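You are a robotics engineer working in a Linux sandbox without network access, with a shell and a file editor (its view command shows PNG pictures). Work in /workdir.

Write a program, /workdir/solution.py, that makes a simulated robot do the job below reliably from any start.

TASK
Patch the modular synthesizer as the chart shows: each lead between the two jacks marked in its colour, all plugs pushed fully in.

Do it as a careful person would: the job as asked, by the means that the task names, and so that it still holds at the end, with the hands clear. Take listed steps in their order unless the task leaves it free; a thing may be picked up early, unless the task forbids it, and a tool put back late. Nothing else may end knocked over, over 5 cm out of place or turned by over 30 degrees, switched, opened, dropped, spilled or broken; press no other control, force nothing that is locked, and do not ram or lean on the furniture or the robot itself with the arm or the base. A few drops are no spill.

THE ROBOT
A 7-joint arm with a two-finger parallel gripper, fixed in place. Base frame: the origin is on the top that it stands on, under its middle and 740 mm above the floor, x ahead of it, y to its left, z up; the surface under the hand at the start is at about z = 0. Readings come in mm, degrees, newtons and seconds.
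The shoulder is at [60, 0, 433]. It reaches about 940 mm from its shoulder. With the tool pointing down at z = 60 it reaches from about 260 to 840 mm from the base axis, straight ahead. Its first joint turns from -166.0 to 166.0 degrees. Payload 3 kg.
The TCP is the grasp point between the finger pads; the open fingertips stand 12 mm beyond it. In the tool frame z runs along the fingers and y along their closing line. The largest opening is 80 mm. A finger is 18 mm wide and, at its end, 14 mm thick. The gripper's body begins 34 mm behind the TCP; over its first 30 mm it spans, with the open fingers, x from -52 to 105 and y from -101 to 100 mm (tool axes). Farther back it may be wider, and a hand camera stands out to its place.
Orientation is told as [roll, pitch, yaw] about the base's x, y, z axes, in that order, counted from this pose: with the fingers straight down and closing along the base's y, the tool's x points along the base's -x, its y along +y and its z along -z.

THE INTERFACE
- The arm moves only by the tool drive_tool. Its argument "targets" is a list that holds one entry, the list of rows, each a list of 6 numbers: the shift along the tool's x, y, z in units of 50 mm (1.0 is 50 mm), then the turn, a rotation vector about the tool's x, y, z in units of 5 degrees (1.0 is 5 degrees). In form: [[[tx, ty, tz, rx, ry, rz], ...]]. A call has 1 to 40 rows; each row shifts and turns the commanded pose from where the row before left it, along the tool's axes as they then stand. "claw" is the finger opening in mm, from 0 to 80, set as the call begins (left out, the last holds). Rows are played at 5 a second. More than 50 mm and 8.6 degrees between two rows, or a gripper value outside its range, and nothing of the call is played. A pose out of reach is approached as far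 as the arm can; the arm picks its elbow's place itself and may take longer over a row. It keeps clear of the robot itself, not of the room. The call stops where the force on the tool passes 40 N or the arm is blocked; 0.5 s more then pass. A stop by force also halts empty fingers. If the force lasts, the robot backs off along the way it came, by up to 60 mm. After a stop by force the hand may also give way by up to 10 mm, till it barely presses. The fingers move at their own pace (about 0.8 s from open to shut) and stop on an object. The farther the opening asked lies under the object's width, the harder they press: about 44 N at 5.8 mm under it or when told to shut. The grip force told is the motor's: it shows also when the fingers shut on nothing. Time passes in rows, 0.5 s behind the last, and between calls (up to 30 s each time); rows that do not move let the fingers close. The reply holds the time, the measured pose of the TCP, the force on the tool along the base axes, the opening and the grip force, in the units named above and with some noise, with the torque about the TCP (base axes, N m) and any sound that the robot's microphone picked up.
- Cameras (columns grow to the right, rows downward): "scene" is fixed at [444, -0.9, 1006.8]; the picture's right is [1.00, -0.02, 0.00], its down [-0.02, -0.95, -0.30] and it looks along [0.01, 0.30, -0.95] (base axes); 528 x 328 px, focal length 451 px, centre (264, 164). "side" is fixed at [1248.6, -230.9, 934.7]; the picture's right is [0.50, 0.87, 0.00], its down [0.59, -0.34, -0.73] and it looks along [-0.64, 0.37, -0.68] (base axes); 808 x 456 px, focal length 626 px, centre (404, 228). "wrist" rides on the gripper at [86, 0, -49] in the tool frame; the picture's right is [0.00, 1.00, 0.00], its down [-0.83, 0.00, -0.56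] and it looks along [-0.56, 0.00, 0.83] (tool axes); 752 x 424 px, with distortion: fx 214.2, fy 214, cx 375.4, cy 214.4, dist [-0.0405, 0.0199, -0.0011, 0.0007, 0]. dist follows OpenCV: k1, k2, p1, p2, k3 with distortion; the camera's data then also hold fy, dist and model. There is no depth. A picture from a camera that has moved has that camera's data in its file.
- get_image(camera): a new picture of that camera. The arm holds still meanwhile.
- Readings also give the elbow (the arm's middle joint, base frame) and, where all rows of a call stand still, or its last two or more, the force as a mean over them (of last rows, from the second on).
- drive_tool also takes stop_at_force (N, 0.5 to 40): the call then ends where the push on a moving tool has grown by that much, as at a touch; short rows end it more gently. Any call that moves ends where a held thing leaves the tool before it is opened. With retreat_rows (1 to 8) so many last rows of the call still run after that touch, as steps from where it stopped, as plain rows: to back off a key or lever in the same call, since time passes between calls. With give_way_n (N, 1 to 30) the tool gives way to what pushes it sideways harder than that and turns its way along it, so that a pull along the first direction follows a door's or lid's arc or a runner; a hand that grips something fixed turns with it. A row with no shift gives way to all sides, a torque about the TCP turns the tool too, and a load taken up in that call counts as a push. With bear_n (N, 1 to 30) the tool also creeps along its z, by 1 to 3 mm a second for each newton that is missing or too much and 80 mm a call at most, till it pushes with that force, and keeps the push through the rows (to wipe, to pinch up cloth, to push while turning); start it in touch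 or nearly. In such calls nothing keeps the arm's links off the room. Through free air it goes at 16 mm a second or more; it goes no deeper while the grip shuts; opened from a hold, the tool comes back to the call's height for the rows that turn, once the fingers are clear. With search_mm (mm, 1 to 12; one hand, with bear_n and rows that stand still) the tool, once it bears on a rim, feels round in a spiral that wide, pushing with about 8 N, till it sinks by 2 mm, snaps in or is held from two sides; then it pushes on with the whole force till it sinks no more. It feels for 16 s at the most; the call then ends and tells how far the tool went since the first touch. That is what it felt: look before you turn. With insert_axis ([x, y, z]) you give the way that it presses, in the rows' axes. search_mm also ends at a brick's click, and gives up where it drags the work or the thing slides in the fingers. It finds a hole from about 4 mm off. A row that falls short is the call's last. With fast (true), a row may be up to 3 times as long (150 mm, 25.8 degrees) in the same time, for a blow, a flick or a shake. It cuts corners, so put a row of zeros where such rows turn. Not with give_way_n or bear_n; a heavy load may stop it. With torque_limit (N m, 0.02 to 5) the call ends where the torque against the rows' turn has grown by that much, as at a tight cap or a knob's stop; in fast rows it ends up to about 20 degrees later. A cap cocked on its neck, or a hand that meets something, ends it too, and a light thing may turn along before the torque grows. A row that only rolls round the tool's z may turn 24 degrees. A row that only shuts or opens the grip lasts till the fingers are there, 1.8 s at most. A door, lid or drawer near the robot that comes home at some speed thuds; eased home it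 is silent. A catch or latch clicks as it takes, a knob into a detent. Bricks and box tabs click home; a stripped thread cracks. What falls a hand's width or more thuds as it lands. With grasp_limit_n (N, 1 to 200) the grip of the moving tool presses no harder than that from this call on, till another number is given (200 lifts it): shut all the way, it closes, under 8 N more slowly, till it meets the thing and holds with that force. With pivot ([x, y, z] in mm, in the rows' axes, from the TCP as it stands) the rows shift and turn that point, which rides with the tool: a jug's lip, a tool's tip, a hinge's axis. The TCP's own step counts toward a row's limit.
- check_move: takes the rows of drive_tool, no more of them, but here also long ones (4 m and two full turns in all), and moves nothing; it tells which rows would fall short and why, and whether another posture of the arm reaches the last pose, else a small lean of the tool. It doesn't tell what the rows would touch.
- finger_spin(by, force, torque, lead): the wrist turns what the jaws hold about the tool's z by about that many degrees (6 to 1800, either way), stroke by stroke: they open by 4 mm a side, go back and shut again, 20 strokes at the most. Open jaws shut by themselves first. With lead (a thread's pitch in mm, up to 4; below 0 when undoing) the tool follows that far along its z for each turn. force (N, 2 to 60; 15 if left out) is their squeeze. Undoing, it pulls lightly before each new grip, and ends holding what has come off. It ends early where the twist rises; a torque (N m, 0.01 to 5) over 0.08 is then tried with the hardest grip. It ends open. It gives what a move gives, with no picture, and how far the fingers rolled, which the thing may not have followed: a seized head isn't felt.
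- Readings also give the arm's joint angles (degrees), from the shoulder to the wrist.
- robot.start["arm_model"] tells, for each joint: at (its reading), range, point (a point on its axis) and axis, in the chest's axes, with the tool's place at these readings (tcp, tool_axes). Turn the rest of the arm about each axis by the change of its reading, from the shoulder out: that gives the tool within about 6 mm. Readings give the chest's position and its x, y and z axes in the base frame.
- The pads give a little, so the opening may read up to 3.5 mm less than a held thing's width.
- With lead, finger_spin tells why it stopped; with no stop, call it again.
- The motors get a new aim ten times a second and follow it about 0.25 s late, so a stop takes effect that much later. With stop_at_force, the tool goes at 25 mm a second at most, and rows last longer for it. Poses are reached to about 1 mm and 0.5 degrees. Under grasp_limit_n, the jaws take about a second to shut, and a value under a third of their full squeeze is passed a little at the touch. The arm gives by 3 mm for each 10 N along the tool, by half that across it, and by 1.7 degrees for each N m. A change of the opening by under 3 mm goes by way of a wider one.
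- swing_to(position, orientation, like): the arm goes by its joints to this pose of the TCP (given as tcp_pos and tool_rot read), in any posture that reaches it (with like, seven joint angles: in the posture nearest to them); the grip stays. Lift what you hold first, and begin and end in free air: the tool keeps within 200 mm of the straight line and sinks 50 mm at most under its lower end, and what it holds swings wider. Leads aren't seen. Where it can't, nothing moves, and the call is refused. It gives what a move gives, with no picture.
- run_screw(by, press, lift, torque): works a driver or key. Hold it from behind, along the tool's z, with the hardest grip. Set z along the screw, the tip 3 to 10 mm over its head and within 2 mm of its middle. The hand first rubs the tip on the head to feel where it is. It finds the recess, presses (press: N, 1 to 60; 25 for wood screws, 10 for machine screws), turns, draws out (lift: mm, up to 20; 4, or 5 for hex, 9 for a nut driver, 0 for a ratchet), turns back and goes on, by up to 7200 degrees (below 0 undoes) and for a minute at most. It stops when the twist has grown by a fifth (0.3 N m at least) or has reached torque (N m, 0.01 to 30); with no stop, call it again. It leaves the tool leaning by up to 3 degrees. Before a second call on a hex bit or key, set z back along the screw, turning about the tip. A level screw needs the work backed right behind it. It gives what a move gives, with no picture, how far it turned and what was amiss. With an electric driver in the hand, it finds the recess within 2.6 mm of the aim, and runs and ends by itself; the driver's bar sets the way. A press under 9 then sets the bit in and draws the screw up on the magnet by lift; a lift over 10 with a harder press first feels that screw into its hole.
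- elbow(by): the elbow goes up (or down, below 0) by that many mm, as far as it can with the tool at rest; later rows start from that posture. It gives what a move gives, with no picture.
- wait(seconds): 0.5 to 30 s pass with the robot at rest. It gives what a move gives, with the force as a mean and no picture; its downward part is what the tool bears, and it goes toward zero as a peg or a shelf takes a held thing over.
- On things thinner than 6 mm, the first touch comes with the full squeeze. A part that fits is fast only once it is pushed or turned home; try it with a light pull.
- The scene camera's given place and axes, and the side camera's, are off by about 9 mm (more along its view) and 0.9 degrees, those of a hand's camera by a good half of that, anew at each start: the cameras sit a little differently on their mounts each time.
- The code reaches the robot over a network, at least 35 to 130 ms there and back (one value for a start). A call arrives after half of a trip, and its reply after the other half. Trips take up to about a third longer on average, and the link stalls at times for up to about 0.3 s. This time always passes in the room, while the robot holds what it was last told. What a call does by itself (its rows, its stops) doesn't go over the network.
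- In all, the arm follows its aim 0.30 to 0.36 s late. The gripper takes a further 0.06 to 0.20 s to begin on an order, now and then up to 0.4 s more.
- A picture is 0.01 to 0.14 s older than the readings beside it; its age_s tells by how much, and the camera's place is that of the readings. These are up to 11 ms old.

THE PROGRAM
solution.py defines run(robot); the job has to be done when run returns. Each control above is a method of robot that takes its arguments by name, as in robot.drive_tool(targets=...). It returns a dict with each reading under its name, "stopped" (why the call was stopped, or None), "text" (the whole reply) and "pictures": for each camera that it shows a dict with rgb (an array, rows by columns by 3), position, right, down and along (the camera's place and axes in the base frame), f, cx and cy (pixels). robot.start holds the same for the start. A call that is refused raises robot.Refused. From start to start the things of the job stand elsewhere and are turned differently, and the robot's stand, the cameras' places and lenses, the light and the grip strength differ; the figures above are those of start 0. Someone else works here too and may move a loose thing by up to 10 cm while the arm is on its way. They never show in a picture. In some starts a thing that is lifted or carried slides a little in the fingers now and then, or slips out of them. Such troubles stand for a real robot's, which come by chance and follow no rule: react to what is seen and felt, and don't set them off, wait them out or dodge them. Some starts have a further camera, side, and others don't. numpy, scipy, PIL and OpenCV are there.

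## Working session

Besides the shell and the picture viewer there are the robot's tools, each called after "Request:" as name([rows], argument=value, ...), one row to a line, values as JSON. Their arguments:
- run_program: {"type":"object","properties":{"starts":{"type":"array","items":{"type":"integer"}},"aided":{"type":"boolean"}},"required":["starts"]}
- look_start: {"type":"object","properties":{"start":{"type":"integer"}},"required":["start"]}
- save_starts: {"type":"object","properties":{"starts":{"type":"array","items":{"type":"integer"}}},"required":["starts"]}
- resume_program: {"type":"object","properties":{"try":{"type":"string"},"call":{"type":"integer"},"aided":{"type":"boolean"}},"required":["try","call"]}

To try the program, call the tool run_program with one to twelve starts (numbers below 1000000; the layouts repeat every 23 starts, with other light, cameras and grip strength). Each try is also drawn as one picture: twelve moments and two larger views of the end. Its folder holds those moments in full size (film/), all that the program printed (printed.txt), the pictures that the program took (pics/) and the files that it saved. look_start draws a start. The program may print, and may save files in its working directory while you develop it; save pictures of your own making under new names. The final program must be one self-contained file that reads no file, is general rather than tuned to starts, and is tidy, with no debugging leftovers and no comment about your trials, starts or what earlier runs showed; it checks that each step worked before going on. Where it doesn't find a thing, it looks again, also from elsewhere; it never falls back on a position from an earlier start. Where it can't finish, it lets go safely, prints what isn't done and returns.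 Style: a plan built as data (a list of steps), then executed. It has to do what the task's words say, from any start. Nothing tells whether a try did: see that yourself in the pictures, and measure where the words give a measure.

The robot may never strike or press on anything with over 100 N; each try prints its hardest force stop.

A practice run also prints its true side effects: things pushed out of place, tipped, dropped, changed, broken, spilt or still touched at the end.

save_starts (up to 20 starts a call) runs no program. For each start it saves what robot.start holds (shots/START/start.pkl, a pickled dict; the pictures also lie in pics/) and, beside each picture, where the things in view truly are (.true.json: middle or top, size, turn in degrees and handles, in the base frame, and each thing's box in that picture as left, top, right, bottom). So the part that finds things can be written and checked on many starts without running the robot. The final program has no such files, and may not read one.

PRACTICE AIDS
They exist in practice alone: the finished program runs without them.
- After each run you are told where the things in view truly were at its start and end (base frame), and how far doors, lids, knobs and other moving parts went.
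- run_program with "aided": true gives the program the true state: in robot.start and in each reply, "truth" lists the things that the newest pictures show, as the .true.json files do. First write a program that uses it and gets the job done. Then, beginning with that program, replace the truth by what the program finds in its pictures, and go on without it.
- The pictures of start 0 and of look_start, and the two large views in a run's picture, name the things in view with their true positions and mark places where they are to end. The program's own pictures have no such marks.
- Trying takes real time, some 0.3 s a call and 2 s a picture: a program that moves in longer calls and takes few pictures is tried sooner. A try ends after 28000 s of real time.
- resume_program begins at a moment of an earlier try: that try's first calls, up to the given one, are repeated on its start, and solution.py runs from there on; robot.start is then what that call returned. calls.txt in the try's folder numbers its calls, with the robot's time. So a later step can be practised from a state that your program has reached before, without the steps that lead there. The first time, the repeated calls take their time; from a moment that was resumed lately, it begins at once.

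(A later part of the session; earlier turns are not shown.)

Request:
run_program(starts=[300,301,302,303,304,305,306,307,308,309,310,311])

```text
start 300: the program ran to its end; ended at 758 s after 478 calls; force stops 0; side effects: none; picture: runs/051_start300/film.png
truly, at the start (base frame, mm): yellow patch lead middle [108.0, 390.0, 4.0]; yellow plug middle [102.0, 273.0, 5.0], turned -175.0 degrees; yellow plug middle [141.0, 279.0, 5.0], turned -170.0 degrees; blue patch lead middle [706.0, 272.0, 2.0]; blue plug middle [665.0, 163.0, 5.0], turned 169.0 degrees; blue plug middle [704.0, 155.0, 5.0], turned 169.0 degrees; red patch lead middle [65.0, 394.0, 2.0]; red plug middle [-1.0, 310.0, 5.0], turned 160.0 degrees; red plug middle [17.0, 278.0, 5.0], turned 151.0 degrees; green patch lead middle [442.0, 226.0, 2.0]; green plug middle [431.0, 109.0, 5.0], turned -176.0 degrees; green plug middle [471.0, 112.0, 5.0], turned -176.0 degrees; modular synthesizer middle [360.0, 302.0, 34.0], turned 6.0 degrees; orange block middle [810.0, 212.0, 30.0], turned 5.0 degrees; teal block middle [810.0, 302.0, 45.0], turned -1.0 degrees
truly, at the end (base frame, mm): yellow patch lead middle [284.0, 313.0, 83.0]; yellow plug middle [241.0, 243.0, 63.0], turned -157.0 degrees; yellow plug middle [311.0, 249.0, 63.0], turned -131.0 degrees; blue patch lead middle [326.0, 322.0, 119.0]; blue plug middle [276.0, 246.0, 63.0], turned 180.0 degrees; blue plug middle [380.0, 255.0, 63.0], turned 179.0 degrees; red patch lead middle [357.0, 275.0, 91.0]; red plug middle [345.0, 252.0, 63.0], turned -178.0 degrees; red plug middle [450.0, 261.0, 63.0], turned 28.0 degrees; green patch lead middle [435.0, 282.0, 93.0]; green plug middle [485.0, 264.0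, 63.0], turned 33.0 degrees; green plug middle [415.0, 258.0, 63.0], turned 12.0 degrees
All leads are patched.

start 301: the program ran to its end; ended at 920 s after 538 calls; force stops 0; side effects: none; picture: runs/051_start301/film.png
truly, at the start (base frame, mm): yellow patch lead middle [370.0, 196.0, 2.0]; yellow plug middle [299.0, 103.0, 5.0], turned 152.0 degrees; yellow plug middle [334.0, 84.0, 5.0], turned 152.0 degrees; blue patch lead middle [699.0, 259.0, 4.0]; blue plug middle [732.0, 146.0, 5.0], turned -152.0 degrees; blue plug middle [769.0, 165.0, 5.0], turned -155.0 degrees; red patch lead middle [114.0, 393.0, 2.0]; red plug middle [73.0, 283.0, 5.0], turned 169.0 degrees; red plug middle [113.0, 276.0, 5.0], turned 169.0 degrees; green patch lead middle [701.0, 234.0, 4.0]; green plug middle [620.0, 145.0, 5.0], turned 142.0 degrees; green plug middle [662.0, 126.0, 5.0], turned 147.0 degrees; modular synthesizer middle [450.0, 282.0, 34.0], turned -6.0 degrees
truly, at the end (base frame, mm): yellow patch lead middle [349.0, 301.0, 91.0]; yellow plug middle [394.0, 242.0, 63.0], turned -162.0 degrees; yellow plug middle [324.0, 249.0, 63.0], turned -152.0 degrees; blue patch lead middle [377.0, 259.0, 94.0]; blue plug middle [463.0, 235.0, 63.0], turned 131.0 degrees; blue plug middle [359.0, 245.0, 63.0], turned -27.0 degrees; red patch lead middle [429.0, 248.0, 92.0]; red plug middle [428.0, 238.0, 63.0], turned 172.0 degrees; red plug middle [533.0, 227.0, 63.0], turned -38.0 degrees; green patch lead middle [550.0, 222.0, 72.0]; green plug middle [567.0, 224.0, 63.0], turned 41.0 degrees; green plug middle [498.0, 231.0, 63.0], turned 170.0 degrees; modular synthesizer middle [450.0, 282.0, 34.0], turned -6.0 degrees
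All leads are patched.

start 302: the program ran to its end; ended at 1053 s after 601 calls; force stops 1, the hardest at 40 N; side effects: none; picture: runs/051_start302/film.png
truly, at the start (base frame, mm): yellow patch lead middle [287.0, -68.0, 2.0]; yellow plug middle [172.0, -46.0, 5.0], turned 89.0 degrees; yellow plug middle [171.0, -86.0, 5.0], turned 89.0 degrees; blue patch lead middle [161.0, -527.0, 2.0]; blue plug middle [53.0, -571.0, 5.0], turned 121.0 degrees; blue plug middle [74.0, -605.0, 5.0], turned 122.0 degrees; red patch lead middle [307.0, 36.0, 2.0]; red plug middle [189.0, 33.0, 5.0], turned 102.0 degrees; red plug middle [197.0, -6.0, 5.0], turned 102.0 degrees; green patch lead middle [251.0, -456.0, 3.0]; green plug middle [139.0, -494.0, 5.0], turned 115.0 degrees; green plug middle [165.0, -535.0, 5.0], turned 124.0 degrees; modular synthesizer middle [267.0, -295.0, 34.0], turned -81.0 degrees; patch chart middle [506.0, -235.0, 133.0], turned -96.0 degrees
truly, at the end (base frame, mm): yellow patch lead middle [249.0, -228.0, 83.0]; yellow plug middle [213.0, -251.0, 63.0], turned -73.0 degrees; yellow plug middle [201.0, -182.0, 63.0], turned 144.0 degrees; blue patch lead middle [264.0, -257.0, 95.0]; blue plug middle [225.0, -320.0, 63.0], turned -49.0 degrees; blue plug middle [207.0, -217.0, 63.0], turned 64.0 degrees; red patch lead middle [271.0, -313.0, 97.0]; red plug middle [219.0, -286.0, 63.0], turned 108.0 degrees; red plug middle [237.0, -389.0, 63.0], turned 64.0 degrees; green patch lead middle [213.0, -348.0, 73.0]; green plug middle [231.0, -355.0, 63.0], turned -167.0 degrees; green plug middle [243.0, -423.0, 63.0], turned 163.0 degrees
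Setback with the yellow lead: there is no clear way to a pose.
All leads are patched.

start 303: the program ran to its end; ended at 763 s after 471 calls; force stops 0; side effects: none; picture: runs/051_start303/film.png
truly, at the start (base frame, mm): yellow patch lead middle [263.0, 262.0, 2.0]; yellow plug middle [237.0, 153.0, 5.0], turned 164.0 degrees; yellow plug middle [276.0, 142.0, 5.0], turned 164.0 degrees; blue patch lead middle [697.0, 213.0, 4.0]; blue plug middle [748.0, 106.0, 5.0], turned -144.0 degrees; blue plug middle [780.0, 131.0, 5.0], turned -147.0 degrees; red patch lead middle [135.0, 387.0, 2.0]; red plug middle [146.0, 270.0, 5.0], turned -165.0 degrees; red plug middle [184.0, 280.0, 5.0], turned -165.0 degrees; green patch lead middle [717.0, 209.0, 5.0]; green plug middle [632.0, 134.0, 5.0], turned 149.0 degrees; green plug middle [658.0, 105.0, 5.0], turned 148.0 degrees; modular synthesizer middle [441.0, 275.0, 34.0], turned -1.0 degrees
truly, at the end (base frame, mm): yellow patch lead middle [355.0, 269.0, 90.0]; yellow plug middle [317.0, 231.0, 63.0], turned 174.0 degrees; yellow plug middle [388.0, 230.0, 63.0], turned -138.0 degrees; blue patch lead middle [362.0, 213.0, 81.0]; blue plug middle [458.0, 229.0, 63.0], turned 26.0 degrees; blue plug middle [353.0, 231.0, 63.0], turned -22.0 degrees; red patch lead middle [451.0, 277.0, 96.0]; red plug middle [528.0, 228.0, 63.0], turned -22.0 degrees; red plug middle [422.0, 230.0, 63.0], turned -166.0 degrees; green patch lead middle [511.0, 283.0, 97.0]; green plug middle [563.0, 228.0, 63.0], turned -12.0 degrees; green plug middle [493.0, 229.0, 63.0], turned 170.0 degrees; modular synthesizer middle [441.0, 275.0, 34.0], turned -1.0 degrees
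All leads are patched.

start 304: the program ran to its end; ended at 910 s after 509 calls; force stops 0; side effects: none; picture: runs/051_start304/film.png
truly, at the start (base frame, mm): yellow patch lead middle [331.0, 238.0, 2.0]; yellow plug middle [261.0, 144.0, 5.0], turned 153.0 degrees; yellow plug middle [297.0, 126.0, 5.0], turned 153.0 degrees; blue patch lead middle [741.0, 242.0, 2.0]; blue plug middle [753.0, 125.0, 5.0], turned -165.0 degrees; blue plug middle [791.0, 135.0, 5.0], turned -165.0 degrees; red patch lead middle [165.0, 340.0, 2.0]; red plug middle [122.0, 231.0, 5.0], turned 168.0 degrees; red plug middle [161.0, 222.0, 5.0], turned 168.0 degrees; green patch lead middle [619.0, 217.0, 2.0]; green plug middle [597.0, 100.0, 5.0], turned -162.0 degrees; green plug middle [635.0, 112.0, 5.0], turned -162.0 degrees; modular synthesizer middle [444.0, 323.0, 34.0], turned 11.0 degrees
truly, at the end (base frame, mm): yellow patch lead middle [396.0, 276.0, 84.0]; yellow plug middle [418.0, 252.0, 63.0], turned 123.0 degrees; yellow plug middle [352.0, 231.0, 63.0], turned -152.0 degrees; blue patch lead middle [388.0, 260.0, 85.0]; blue plug middle [385.0, 241.0, 63.0], turned -150.0 degrees; blue plug middle [485.0, 275.0, 63.0], turned 66.0 degrees; red patch lead middle [434.0, 263.0, 105.0]; red plug middle [550.0, 297.0, 63.0], turned 134.0 degrees; red plug middle [451.0, 263.0, 63.0], turned -157.0 degrees; green patch lead middle [521.0, 348.0, 93.0]; green plug middle [518.0, 285.0, 63.0], turned -5.0 degrees; green plug middle [584.0, 308.0, 63.0], turned 15.0 degrees; modular synthesizer middle [453.0, 313.0, 34.0], turned 18.0 degrees
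All leads are patched.

start 305: the program ran to its end; ended at 870 s after 525 calls; force stops 1, the hardest at 40 N; side effects: none; picture: runs/051_start305/film.png
truly, at the start (base frame, mm): yellow patch lead middle [196.0, 437.0, 2.0]; yellow plug middle [183.0, 321.0, 5.0], turned -177.0 degrees; blue patch lead middle [600.0, 200.0, 2.0]; blue plug middle [617.0, 84.0, 5.0], turned -162.0 degrees; blue plug middle [655.0, 97.0, 5.0], turned -162.0 degrees; red patch lead middle [174.0, 201.0, 2.0]; red plug middle [208.0, 89.0, 5.0], turned -153.0 degrees; red plug middle [244.0, 107.0, 5.0], turned -153.0 degrees; green patch lead middle [656.0, 305.0, 2.0]; green plug middle [664.0, 188.0, 5.0], turned -167.0 degrees; green plug middle [703.0, 197.0, 5.0], turned -167.0 degrees; modular synthesizer middle [452.0, 290.0, 34.0], turned 1.0 degrees
truly, at the end (base frame, mm): yellow patch lead middle [419.0, 250.0, 85.0]; yellow plug middle [331.0, 244.0, 63.0], turned 177.0 degrees; yellow plug middle [401.0, 245.0, 63.0], turned 76.0 degrees; blue patch lead middle [446.0, 291.0, 92.0]; blue plug middle [471.0, 247.0, 63.0], turned 130.0 degrees; blue plug middle [365.0, 245.0, 63.0], turned 149.0 degrees; red patch lead middle [444.0, 227.0, 67.0]; red plug middle [435.0, 247.0, 63.0], turned -172.0 degrees; red plug middle [541.0, 248.0, 63.0], turned -76.0 degrees; green patch lead middle [576.0, 245.0, 67.0]; green plug middle [576.0, 249.0, 63.0], turned 103.0 degrees; green plug middle [506.0, 248.0, 63.0], turned -175.0 degrees; modular synthesizer middle [452.0, 293.0, 34.0], turned 1.0 degrees
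Setback with the green lead: there is no clear way to a pose.
All leads are patched.

start 306: the program ran to its end; ended at 1227 s after 717 calls; force stops 0; side effects: none; picture: runs/051_start306/film.png
truly, at the start (base frame, mm): yellow patch lead middle [266.0, 115.0, 2.0]; yellow plug middle [208.0, 13.0, 5.0], turned 160.0 degrees; yellow plug middle [246.0, 0.0, 5.0], turned 160.0 degrees; blue patch lead middle [515.0, -320.0, 2.0]; blue plug middle [398.0, -334.0, 5.0], turned 106.0 degrees; blue plug middle [409.0, -372.0, 5.0], turned 106.0 degrees; red patch lead middle [351.0, 214.0, 3.0]; red plug middle [236.0, 187.0, 5.0], turned 114.0 degrees; red plug middle [259.0, 139.0, 6.0], turned 118.0 degrees; green patch lead middle [479.0, -142.0, 2.0]; green plug middle [392.0, -221.0, 5.0], turned 142.0 degrees; green plug middle [424.0, -245.0, 5.0], turned 142.0 degrees
truly, at the end (base frame, mm): yellow patch lead middle [360.0, -44.0, 60.0]; yellow plug middle [341.0, 10.0, 63.0], turned -18.0 degrees; yellow plug middle [388.0, -41.0, 63.0], turned -154.0 degrees; blue patch lead middle [443.0, -7.0, 84.0]; blue plug middle [364.0, -16.0, 63.0], turned 146.0 degrees; blue plug middle [436.0, -93.0, 63.0], turned -97.0 degrees; red patch lead middle [458.0, -117.0, 83.0]; red plug middle [412.0, -67.0, 63.0], turned 136.0 degrees; red plug middle [483.0, -144.0, 63.0], turned -165.0 degrees; green patch lead middle [500.0, -150.0, 113.0]; green plug middle [507.0, -170.0, 63.0], turned 31.0 degrees; green plug middle [460.0, -118.0, 63.0], turned -150.0 degrees
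Setback with the green lead: the lead could not be lowered (stopped in row 10: the held thing left the tool; the commanded pose is now the measured one).
Setback with the green lead: the tip did not find the hole.
Setback with the blue lead: the arm fell short of a pose.
All leads are patched.

start 307: the program ran to its end; ended at 1132 s after 656 calls; force stops 0; side effects: none; picture: runs/051_start307/film.png
truly, at the start (base frame, mm): yellow patch lead middle [319.0, 217.0, 2.0]; yellow plug middle [284.0, 105.0, 5.0], turned 172.0 degrees; yellow plug middle [323.0, 100.0, 5.0], turned 172.0 degrees; blue patch lead middle [650.0, 196.0, 2.0]; blue plug middle [694.0, 87.0, 5.0], turned -148.0 degrees; blue plug middle [728.0, 108.0, 5.0], turned -148.0 degrees; red patch lead middle [154.0, 377.0, 2.0]; red plug middle [154.0, 273.0, 5.0], turned -165.0 degrees; red plug middle [192.0, 283.0, 5.0], turned -165.0 degrees; green patch lead middle [631.0, 326.0, 3.0]; green plug middle [650.0, 209.0, 5.0], turned -163.0 degrees; green plug middle [694.0, 228.0, 5.0], turned -157.0 degrees; patch chart middle [319.0, 528.0, 133.0], turned 1.0 degrees; modular synthesizer middle [450.0, 259.0, 34.0], turned -9.0 degrees
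truly, at the end (base frame, mm): yellow patch lead middle [398.0, 232.0, 89.0]; yellow plug middle [405.0, 194.0, 63.0], turned 96.0 degrees; yellow plug middle [336.0, 194.0, 63.0], turned -163.0 degrees; blue patch lead middle [381.0, 204.0, 81.0]; blue plug middle [475.0, 195.0, 63.0], turned -26.0 degrees; blue plug middle [370.0, 194.0, 63.0], turned 107.0 degrees; red patch lead middle [423.0, 192.0, 90.0]; red plug middle [440.0, 195.0, 63.0], turned -174.0 degrees; red plug middle [545.0, 195.0, 63.0], turned 36.0 degrees; green patch lead middle [486.0, 198.0, 86.0]; green plug middle [580.0, 195.0, 63.0], turned 127.0 degrees; green plug middle [510.0, 195.0, 63.0], turned -163.0 degrees; modular synthesizer middle [458.0, 240.0, 34.0], turned 0.0 degrees
All leads are patched.

start 308: the program ran to its end; ended at 1040 s after 623 calls; force stops 0; side effects: none; picture: runs/051_start308/film.png
truly, at the start (base frame, mm): yellow patch lead middle [216.0, 322.0, 2.0]; yellow plug middle [194.0, 207.0, 5.0], turned 179.0 degrees; yellow plug middle [234.0, 206.0, 5.0], turned 179.0 degrees; blue patch lead middle [624.0, 234.0, 2.0]; blue plug middle [652.0, 120.0, 5.0], turned -156.0 degrees; blue plug middle [689.0, 136.0, 5.0], turned -156.0 degrees; red patch lead middle [100.0, 381.0, 2.0]; red plug middle [108.0, 264.0, 5.0], turned -166.0 degrees; red plug middle [147.0, 274.0, 5.0], turned -166.0 degrees; green patch lead middle [618.0, 237.0, 5.0]; green plug middle [536.0, 150.0, 5.0], turned 165.0 degrees; green plug middle [575.0, 140.0, 5.0], turned 165.0 degrees; modular synthesizer middle [433.0, 294.0, 34.0], turned -1.0 degrees
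truly, at the end (base frame, mm): yellow patch lead middle [391.0, 292.0, 92.0]; yellow plug middle [310.0, 251.0, 63.0], turned 6.0 degrees; yellow plug middle [380.0, 249.0, 63.0], turned -172.0 degrees; blue patch lead middle [370.0, 258.0, 89.0]; blue plug middle [345.0, 250.0, 63.0], turned -121.0 degrees; blue plug middle [450.0, 247.0, 63.0], turned 81.0 degrees; red patch lead middle [466.0, 223.0, 68.0]; red plug middle [415.0, 248.0, 63.0], turned 168.0 degrees; red plug middle [520.0, 245.0, 63.0], turned -154.0 degrees; green patch lead middle [527.0, 306.0, 87.0]; green plug middle [485.0, 246.0, 63.0], turned -11.0 degrees; green plug middle [555.0, 245.0, 63.0], turned -167.0 degrees; modular synthesizer middle [433.0, 294.0, 34.0], turned -1.0 degrees
All leads are patched.

start 309: the program ran to its end; ended at 954 s after 565 calls; force stops 0; side effects: none; picture: runs/051_start309/film.png
truly, at the start (base frame, mm): yellow patch lead middle [170.0, 274.0, 2.0]; yellow plug middle [171.0, 157.0, 5.0], turned -170.0 degrees; yellow plug middle [210.0, 164.0, 5.0], turned -170.0 degrees; blue patch lead middle [644.0, 241.0, 4.0]; blue plug middle [670.0, 124.0, 5.0], turned -162.0 degrees; blue plug middle [701.0, 143.0, 5.0], turned -161.0 degrees; red patch lead middle [215.0, 189.0, 3.0]; red plug middle [193.0, 77.0, 5.0], turned 171.0 degrees; red plug middle [233.0, 71.0, 5.0], turned 171.0 degrees; green patch lead middle [594.0, 186.0, 2.0]; green plug middle [508.0, 106.0, 5.0], turned 143.0 degrees; green plug middle [540.0, 82.0, 5.0], turned 143.0 degrees; modular synthesizer middle [400.0, 306.0, 34.0], turned -6.0 degrees; patch chart middle [372.0, 572.0, 133.0], turned -5.0 degrees
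truly, at the end (base frame, mm): yellow patch lead middle [340.0, 295.0, 90.0]; yellow plug middle [273.0, 273.0, 63.0], turned 178.0 degrees; yellow plug middle [343.0, 266.0, 63.0], turned -82.0 degrees; blue patch lead middle [332.0, 285.0, 80.0]; blue plug middle [308.0, 269.0, 63.0], turned -169.0 degrees; blue plug middle [412.0, 259.0, 63.0], turned 10.0 degrees; red patch lead middle [395.0, 232.0, 57.0]; red plug middle [378.0, 262.0, 63.0], turned 167.0 degrees; red plug middle [482.0, 252.0, 63.0], turned -127.0 degrees; green patch lead middle [495.0, 318.0, 108.0]; green plug middle [517.0, 248.0, 63.0], turned 65.0 degrees; green plug middle [447.0, 255.0, 63.0], turned 178.0 degrees
Setback with the yellow lead: the fingers missed the lead.
Setback with the yellow lead: there is no clear way to a pose.
All leads are patched.

start 310: the program ran to its end; ended at 1594 s after 954 calls; force stops 0; side effects: none; picture: runs/051_start310/film.png
truly, at the start (base frame, mm): yellow patch lead middle [169.0, 379.0, 2.0]; yellow plug middle [215.0, 272.0, 5.0], turned -147.0 degrees; yellow plug middle [249.0, 294.0, 5.0], turned -147.0 degrees; blue patch lead middle [712.0, 212.0, 2.0]; blue plug middle [677.0, 100.0, 5.0], turned 172.0 degrees; blue plug middle [717.0, 94.0, 5.0], turned 172.0 degrees; red patch lead middle [151.0, 208.0, 2.0]; red plug middle [175.0, 93.0, 5.0], turned -158.0 degrees; red plug middle [212.0, 108.0, 5.0], turned -158.0 degrees; green patch lead middle [563.0, 196.0, 2.0]; green plug middle [556.0, 79.0, 5.0], turned -174.0 degrees; green plug middle [596.0, 83.0, 5.0], turned -174.0 degrees; modular synthesizer middle [457.0, 258.0, 34.0], turned -11.0 degrees
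truly, at the end (base frame, mm): yellow patch lead middle [367.0, 209.0, 80.0]; yellow plug middle [390.0, 218.0, 63.0], turned 16.0 degrees; yellow plug middle [322.0, 235.0, 63.0], turned 175.0 degrees; blue patch lead middle [395.0, 193.0, 94.0]; blue plug middle [458.0, 201.0, 63.0], turned -174.0 degrees; blue plug middle [356.0, 227.0, 63.0], turned 74.0 degrees; red patch lead middle [437.0, 187.0, 70.0]; red plug middle [424.0, 209.0, 63.0], turned -7.0 degrees; red plug middle [525.0, 183.0, 63.0], turned -123.0 degrees; green patch lead middle [524.0, 171.0, 68.0]; green plug middle [559.0, 175.0, 63.0], turned 49.0 degrees; green plug middle [492.0, 192.0, 63.0], turned 18.0 degrees; modular synthesizer middle [452.0, 250.0, 34.0], turned -14.0 degrees
Setback with the blue lead: the plug did not stay in the jack.
Setback with the blue lead: the fingers missed the lead.
Setback with the blue lead: the fingers missed the lead.
Setback with the blue lead: the fingers missed the lead.
Setback with the blue lead: the tip did not find the hole.
Setback with the blue lead: the plug has shifted in the fingers.
All leads are patched.

start 311: the program ran to its end; ended at 923 s after 530 calls; force stops 0; side effects: none; picture: runs/051_start311/film.png
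truly, at the start (base frame, mm): yellow patch lead middle [306.0, 242.0, 2.0]; yellow plug middle [293.0, 152.0, 5.0], turned 146.0 degrees; yellow plug middle [326.0, 129.0, 5.0], turned 146.0 degrees; blue patch lead middle [725.0, 359.0, 2.0]; blue plug middle [760.0, 247.0, 5.0], turned -153.0 degrees; blue plug middle [796.0, 265.0, 5.0], turned -153.0 degrees; red patch lead middle [138.0, 206.0, 2.0]; red plug middle [168.0, 93.0, 5.0], turned -155.0 degrees; red plug middle [205.0, 110.0, 5.0], turned -155.0 degrees; green patch lead middle [634.0, 254.0, 3.0]; green plug middle [607.0, 140.0, 5.0], turned 177.0 degrees; green plug middle [647.0, 138.0, 5.0], turned 177.0 degrees; modular synthesizer middle [452.0, 344.0, 34.0], turned 19.0 degrees
truly, at the end (base frame, mm): yellow patch lead middle [428.0, 322.0, 110.0]; yellow plug middle [417.0, 282.0, 63.0], turned 29.0 degrees; yellow plug middle [351.0, 260.0, 63.0], turned 50.0 degrees; blue patch lead middle [424.0, 265.0, 64.0]; blue plug middle [483.0, 305.0, 63.0], turned 114.0 degrees; blue plug middle [384.0, 271.0, 63.0], turned 24.0 degrees; red patch lead middle [491.0, 285.0, 60.0]; red plug middle [550.0, 327.0, 63.0], turned 32.0 degrees; red plug middle [450.0, 294.0, 63.0], turned 29.0 degrees; green patch lead middle [584.0, 324.0, 66.0]; green plug middle [583.0, 339.0, 63.0], turned -7.0 degrees; green plug middle [517.0, 316.0, 63.0], turned 177.0 degrees; modular synthesizer middle [452.0, 343.0, 34.0], turned 19.0 degrees
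All leads are patched.
```

```bash
cd /workdir; for s in 302 305 306; do echo == $s; grep -n -iE "40 N|passed|left the tool|blocked|thud" runs/051_start$s/calls.txt | cut -c1-420 | head; done; head -c 600 runs/051_start302/calls.txt; cat dev/pf.py; ls runs/051_start302
```

```text
== 302
== 305
== 306
1 1.2 s drive_tool
2 3.6 s drive_tool
3 3.7 s get_image
4 4.0 s check_move
5 7.4 s drive_tool
6 7.5 s get_image
7 7.9 s check_move
8 10.2 s drive_tool
9 10.3 s get_image
10 10.5 s check_move
11 16.4 s drive_tool
12 16.5 s get_image
13 16.6 s check_move
14 21.0 s drive_tool
15 21.1 s get_image
16 21.2 s check_move
17 25.4 s drive_tool
18 25.5 s get_image
19 26.5 s check_move
20 29.1 s drive_tool
21 29.2 s get_image
22 29.4 s check_move
23 31.9 s drive_tool
24 32.0 s get_image
25 32.2 s check_move
26 36.1 s drive_tool
27 36.2 s get_image
28 36.4 s check_move
29 39.2 s drive_tool
30 39.3 s get_imimport sys,glob
def pf(run,call,before=1,after=0):
    g=[int(l.split()[0]) for l in open(f'/workdir/runs/{run}/calls.txt') if 'get_image' in l]
    f=sorted([x for x in glob.glob(f'/workdir/runs/{run}/pics/*.png') if '/000_' not in x],key=lambda x:int(x.split('/')[-1].split('_')[0]))
    k=sum(c<=call for c in g); return f[k-before:k+after]
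if __name__=='__main__':
    a=sys.argv; print(' '.join(x+(':'+a[5] if len(a)>5 and 'wrist' in x else '') for x in pf(a[1],int(a[2]),int(a[3]),int(a[4]))))
calls.txt
film
film.png
pics
printed.txt
solution.py
```

View /workdir/runs/051_start306/film.png

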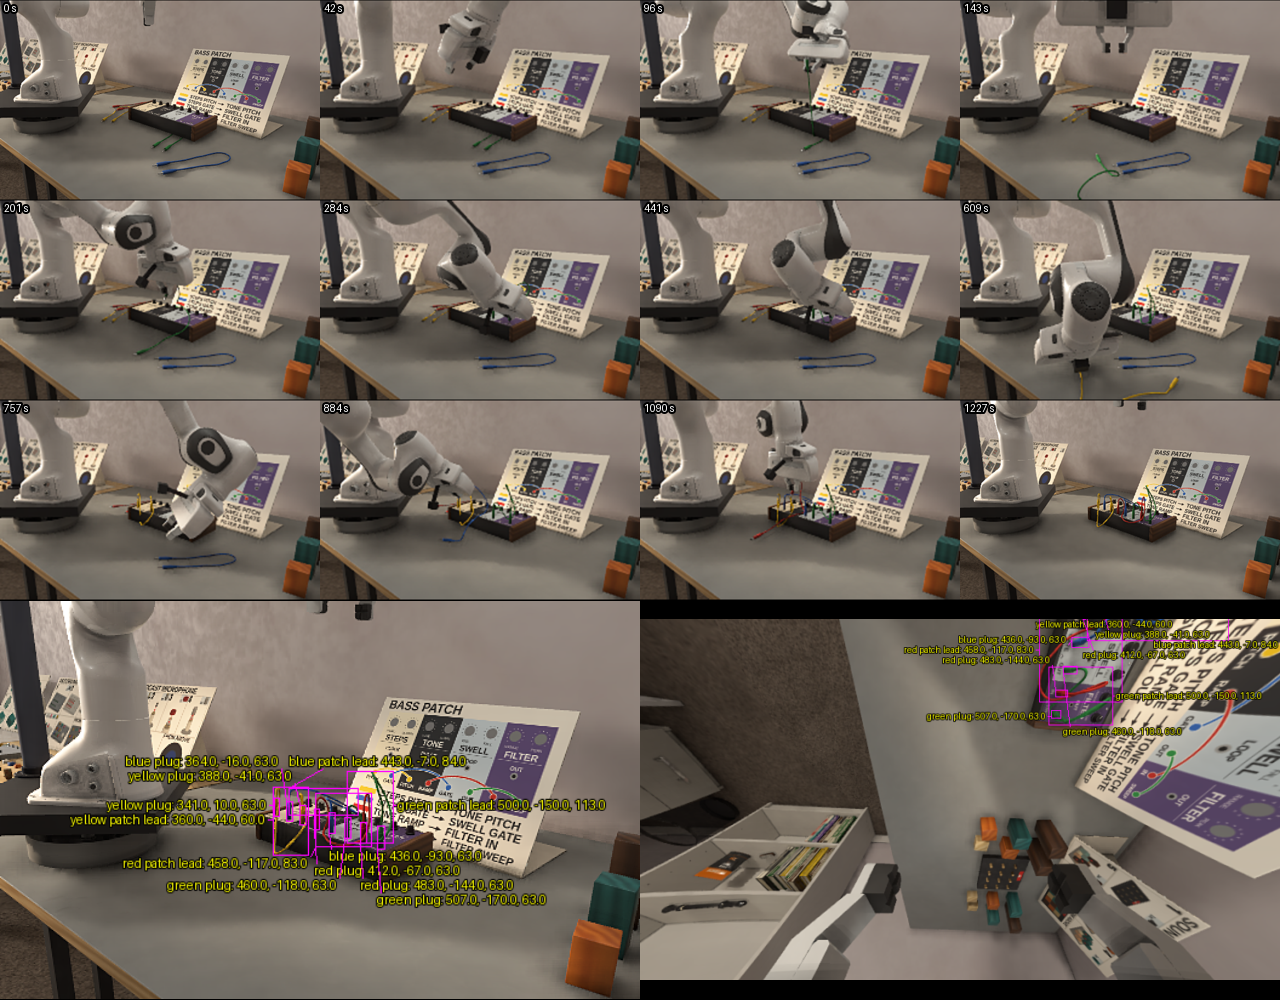

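```bash
cd /workdir && cat src/dbg.py; grep -n "#D" src/b_arm.py; cat dev/sum.sh dev/lg.sh; grep -l "40 N\|40.0 N" runs/0[34]*/printed.txt | head -20; grep -h -iE "STOP.*(4[0-9]) N" runs/0[34]*/printed.txt | cut -c1-260 | head -20
```

```text
import builtins, pickle, time
def note(*a):
    with open('log.txt', 'a') as f: builtins.print(*a, file=f)
np.set_printoptions(precision=1, suppress=True, linewidth=200)
SHARE=[0]; KEPT=[]; TRUTH=[]; NF=[0]
def keep(s, reply):
    TRUTH[:] = reply.get('truth') or []
def clock(s): return 't=%.0f' % s.hand.clock+' call=%d'%CALLS[0]
def film(s):
    if 'side' in s.robot.start['pictures']: s.robot.get_image(camera='side')
def compare(s, colour, plug, tag):
    T=[t for t in TRUTH if t['name']==COLOURS[colour]+' plug']
    if not T: return
    t=min(T,key=lambda t:length(t['centre']-plug.behind(10)))
    note('    [%s] est-true'%tag, plug.behind(10)-t['centre'], 'tilt est %.1f true'%(90+plug.pitch), t['tilt'])
def draw(s, plugs):
    M=s.bench.table; RGB=np.array([[0,220,255],[255,90,40],[30,30,255],[60,200,0]])
    im=np.ascontiguousarray(np.where(M.inland[::2,::2,None]>0,120,60)*(1-M.cover[::2,::2].sum(2,keepdims=True).clip(0,1))+M.cover[::2,::2]@RGB)
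    px=lambda p: tuple(((M.frame.from_base(p)[:2]-M.LOW)/2).astype(int))
    for p in s.bench.cloud[::7]: cv2.circle(im,px(p),0,(0,0,0),-1)
    for q in plugs: cv2.line(im,px(q.shoulder),px(q.behind(-20)),(255,255,255),2)
    NF[0]+=1; cv2.imwrite('map%02d.png'%NF[0],im[::-1].clip(0,255).astype(np.uint8)); return 'map%02d'%NF[0]
def draw3(b,pts,marks=()):
    im=np.full((380+170,600,3),90,np.uint8); C=[(0,220,255),(255,90,40),(30,30,255),(60,200,0),(0,0,0),(255,255,255)]
    for c,p in [(4,b.cloud[::5])]+list(enumerate(pts))+[(5,np.reshape(marks,(-1,3)))]:
        for x,y,z in b.synth.from_base(p).astype(int):
            if abs(x)<299 and -229<y<149: cv2.circle(im,(x+300,150-y),int(c!=4),C[c],-1); cv2.circle(im,(x+300,545-z),int(c!=4),C[c],-1)
    NF[0]+=1; cv2.imwrite('air%02d.png'%NF[0],im); return 'air%02d'%NF[0]
FORCES=[]; STATE=[]; CALLS=[0]; TROUBLES=[0]; LIMIT=14
class Abort(Exception): pass
def troubled(s, trouble):
    note('  TROUBLE', trouble, s.hand.joints, clock(s)); film(s.hand); TROUBLES[0]+=1
    if TROUBLES[0]>=LIMIT: raise Abort()
class Counting:
    def __init__(s, robot): s.r=robot; s.start=robot.start; s.Refused=robot.Refused
    def __getattr__(s, name):
        def call(**k):
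            CALLS[0]+=1; reply=getattr(s.r,name)(**k)
            if reply.get('heard'): note('   heard', reply['heard'], 'call', CALLS[0])
            if 'force' in str(reply.get('stopped')) and 'as was asked' not in str(reply.get('stopped')): note('   FORCE STOP', CALLS[0], str(reply['stopped'])[:90], {a:b for a,b in k.items() if a!='targets'})
            if reply.get('clock',0)>2600: raise Abort()
            return reply
        return call
_run=run
def run(robot):
    try: _run(Counting(robot))
    except Abort: note('ABORTED')
    finally:
        s=STATE[0]; pickle.dump(dict(mount=s.eyes.mount,synth=(s.bench.synth.x,s.bench.synth.y,s.bench.synth.yaw)),open('state.pkl','wb')); note('END',sorted(s.bench.plugged),clock(s),'cpu %.0f'%time.process_time())
138:        self.clock = reply["clock"]  #D
175:                if 'stop_at_force' not in options: note('   stopped:', self.stopped, self.force)  #D
203:            except self.robot.Refused as refusal:  #D
204:                note('  SWING refused', pose.at, str(refusal)[:100]); return False  #D
207:            note('   ->', self.joints, self.stopped, self.clock)  #D
#!/bin/bash
cd /workdir; date
for d in runs/$1_*; do echo -n "--- ${d#runs/*_start} "; grep -o 'snaps.*' $d/log.txt | tr '\n' ' '; echo "relays $(grep -c '^  grasp' $d/log.txt) pecks $(grep -c peck $d/log.txt) refused $(grep -c 'SWING ref' $d/log.txt) combs $(grep -c 'comb' $d/log.txt) rakes $(grep -c RAKE $d/log.txt)"
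grep -E 'TROUBLE|FORCE|heard [pt]|FAILED|AGAIN|SWEEP|ALOFT|STAND.*True|UNPLUG|ABORT' $d/log.txt | sed -E 's/\[(-?[0-9.]+, ){6}-?[0-9.]+\]//; s/ +/ /g; s/stopped in row [0-9]+: the force on the tool passed its limit at 40 N \(the readings are from//; s/; the commanded pose is now the measured one//' | cut -c1-140
python3 - $d/log.txt <<'PY'
import sys,numpy as np
m=[np.array(l.split('[')[1].split(']')[0].split(),float) for l in open(sys.argv[1]) if 'synth moved' in l]
if m and np.hypot(*sum(m)[:2])>8: print(' moved',sum(m).round(1))
PY
done
#!/bin/bash
# brief log
grep -v 'est-true\|taken at.*width [789]\|in hand: match 0.[89]\|in hand: match 1\|peck 0.0 0.0.*depth \([789]\|10\)\|push.*snap\|gap/match\|^  local\|^  spot\|^  track\|^  untw\|^   ->\|^== plug\|^  side\|^patch\|^calib\|^== [cfrm][ieh]\|^== [pts][aeh]\|^== free' /workdir/runs/$1/log.txt | sed -E 's/\[(-?[0-9.]+, ){6}-?[0-9.]+\]//; s/ +/ /g; s/, /,/g; s/ litter 6//; s/call=/c/; s/\. / /g' | cut -c1-${2:-130}
```

```bash
cd /workdir && grep "FORCE STOP" runs/0{26,28,29,35,37,40,42,43,44,45,47,48,49,50}_*/log.txt | sed -E 's/runs\///; s/stopped in row/row/; s/the force on the tool passed its limit at//; s/\(the readings are from[^{]*//' | cut -c1-170
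```

```text
026_start53/log.txt:   FORCE STOP 356  40 N {'position': [611.3936177293024, 239.5710201168698, 579.4], 'orientation': [0.0, 0.0, -129.39982546698621], 'like': [23.484115
026_start54/log.txt:   FORCE STOP 449 row 9:  40 N {'stop_at_force': 2.5}
026_start57/log.txt:   FORCE STOP 576 row 1:  40 N {'claw': 0}
026_start57/log.txt:   FORCE STOP 681 row 7:  40 N {'stop_at_force': 2.5}
028_start60/log.txt:   FORCE STOP 124 row 1:  40 N {'claw': 0}
028_start65/log.txt:   FORCE STOP 506 row 13:  40 N {'stop_at_force': 2.5}
029_start69/log.txt:   FORCE STOP 100 row 1:  40 N {'claw': 0}
029_start69/log.txt:   FORCE STOP 425 row 11:  40 N {'stop_at_force': 2.5}
037_start106/log.txt:   FORCE STOP 46 row 9:  40 N {'stop_at_force': 2.5}
037_start110/log.txt:   FORCE STOP 535 row 12:  40 N {'stop_at_force': 2.5}
040_start132/log.txt:   FORCE STOP 526 row 1:  40 N {'claw': 0}
050_start16/log.txt:   FORCE STOP 41 row 23:  40 N {'stop_at_force': 34}
050_start16/log.txt:   FORCE STOP 61 row 18:  40 N {'stop_at_force': 34}
050_start20/log.txt:   FORCE STOP 42 row 26:  40 N {'stop_at_force': 34}grep: runs/047_*/log.txt: No such file or directory
grep: runs/048_*/log.txt: No such file or directory
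grep: runs/049_*/log.txt: No such file or directory
```

```bash
cd /workdir && for r in 026_start54 026_start57 028_start65 029_start69 037_start106 037_start110 040_start132; do echo "=== $r"; grep -B3 -A3 "FORCE STOP" runs/$r/log.txt | sed -E 's/stopped in row/row/; s/the force on the tool passed its limit at//; s/\(the readings are from[^{]*//; s/ +/ /g' | cut -c1-170; done; grep -n "def come_down" -A22 src/h_hand.py
```

```text
=== 026_start54
 -> [62.9, 1.2, -51.7, 153.2, 1.5, 44.8, -1.0] None 774.9
 -> [47.0, 4.1, -35.2, 150.9, 4.0, 35.4, -2.6] None 776.3
 -> [15.4, 7.0, -4.3, 148.4, 1.2, 24.7, -0.6] None 778.1
 FORCE STOP 449 row 9: 40 N {'stop_at_force': 2.5}
 taken at [ 0. 0.9 -1.4] z 15.1 width 8.9
 side 0 clear 6.1 bend 2
 NO local False 0.42
=== 026_start57
 full survey
blue open [4] [([17, -57, 58], 10, 0)] t=924 call=570 map16
 grasp yellow plug [ 24. -289. 7.] turn 0 tilt 0 litter 6
 FORCE STOP 576 row 1: 40 N {'claw': 0}
 taken at [-0.2 -1. 0.2] z 12.5 width 8.5
 spot [ 136. -234.] 54 0 320 cost 42
 full survey
--
 full survey
blue open [4] [([-93, 34, 59], 107, 0)] t=1091 call=676 map19
 grasp yellow plug [-104. -265. 6.] turn 180 tilt 18 litter 6
 FORCE STOP 681 row 7: 40 N {'stop_at_force': 2.5}
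 taken at [ 0.2 -0. 0.3] z 14.8 width 8.2
 spot [ -25. -265.] 24 0 240 cost 56
 untwist [313.4 26.8 93.8] [43.0, 22.6, -29.4, 161.7, 91.6, 28.9, -4.2] 1107.7
=== 028_start65
 spot [-117. -324.] -6 0 280 cost 23
 synth moved [-2.8 -6.8 -3.3] 0.83
blue open [4] [([-92, -325, 4], -3, 0)] t=873 call=494 map17
 FORCE STOP 506 row 13: 40 N {'stop_at_force': 2.5}
 taken at [-0.1 1.2 -0.3] z 15.2 width 8.5
 side 0 clear 6.1 bend -12
 local [-0.3 1.8 0.1] 0.78
=== 029_start69
== plug the yellow lead into jack 1
yellow open [0, 2] [([0, -266, 4], 14, 0), ([-39, -276, 5], 14, 0)] t=164 call=94 map03
 grasp yellow plug [ -9. -231. 5.] turn 0 tilt 0 litter 6
 FORCE STOP 100 row 1: 40 N {'claw': 0}
 taken at [-0.3 -0.1 0.2] z 12.5 width 5.8
 pull at [-85. -77. 0.] from z 159, 0 45 past 0
 track [[286.0, 18.0], [226.0, -164.0], [40.0, -210.0]] cost 5
--
 in hand: match 0.33 tip moved [11.4 1.8] 8.4
 TROUBLE the plug has shifted in the fingers [-0.4, 19.2, 38.3, 152.5, 116.8, 29.6, -172.3] t=671 call=413
 track [[331.0, -16.0], [190.0, -156.0], [0.0, -210.0]] cost 0
 FORCE STOP 425 row 11: 40 N {'stop_at_force': 2.5}
blue open [1, 4] [([-13, -219, 4], -74, 0), ([296, -51, 4], 120, 0)] t=709 call=436 map11
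 taken at [-0.1 1. 0. ] z 15.2 width 8.6
 spot [ -42. -325.] -12 0 285 cost 10
=== 037_start106
== plug the yellow lead into jack 1
yellow open [0, 2] [([-141, -261, 6], 32, -2), ([-108, -240, 7], 33, -4)] t=48 call=39 map01
 grasp yellow plug [-116. -228. 8.] turn 180 tilt 18 litter 6
 FORCE STOP 46 row 9: 40 N {'stop_at_force': 2.5}
 taken at [-1.1 -0.5 0. ] z 14.5 width 8.1
 track [[335.0, -299.0], [167.0, -207.0], [-0.0, -300.0]] cost 0
yellow open [0, 2] [([-17, -314, 6], -55, 0), ([366, -245, 4], 84, 0)] t=111 call=67 map02
=== 037_start110
== plug the red lead into jack 7
red open [6] [([-146, 117, 7], -116, 0)] t=875 call=530 map16
 grasp red plug [-140. 114. 8.] turn 180 tilt 35 litter 6
 FORCE STOP 535 row 12: 40 N {'stop_at_force': 2.5}
 taken at [-0.5 -0.1 -0.1] z 15.2 width 8.1
 spot [-131. -268.] 18 -90 280 cost 45
 untwist [ 284.3 -163.5 96. ] [-12.2, 20.9, -13.3, 160.1, -105.6, 30.3, 3.1] 891.5
=== 040_start132
 -> [65.0, 3.8, -46.5, 151.6, 5.3, 35.3, -4.0] None 928.7
 -> [22.6, 7.3, -4.6, 147.6, 1.2, 25.2, -0.7] None 930.7
 grasp blue plug [ 5. -173. 10.] turn 0 tilt 0 litter 6
 FORCE STOP 526 row 1: 40 N {'claw': 0}
 taken at [-0.5 -0.8 0.7] z 13.0 width 8.9
 spot [ -43. -327.] 54 -90 320 cost 34
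blue open [4] [([-41, -288, 6], -16, -2)] t=969 call=541 map16
165:    def come_down(self, grasp):
166-        """Brings the hand down to a grasp, till the fingertips touch."""
167-        pose, (high, _, low) = grasp.pose, grasp.approach
168-        self.travel(high, grasp.opening, self.height_for(pose))
169-        if not self.follow(line(high, low, 5) + line(low, pose.shifted(6 * UP), 5), stop_at_force=5):
170-            raise Trouble("the hand met something above the lead")
171-        raised = pose.at[2] - fingertips_at(pose.at, self.bench.floor(pose.at), 0, pose.tilt).at[2]
172-        self.go(pose.shifted((-2.5 if raised > 3 else -5) * UP), 0.7, stop_at_force=2.5)
173-
174-    def take(self, grasp):
175-        """Takes hold, and comes back up the same way. Returns the pose in which the fingers shut."""
176-        self.failed.append(grasp.pose)
177-        self.come_down(grasp)
178-        self.shut_on(grasp)
179-        self.failed.clear()
180-        shut_at, (high, _, low) = self.pose, grasp.approach
181-        self.follow(line(shut_at, low, 10) + line(low, high, 12))
182-        return shut_at
183-
184-    def shut_on(self, grasp):
185-        self.grip(0)
186-        if self.stopped:
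187-            self.grip(0)
```

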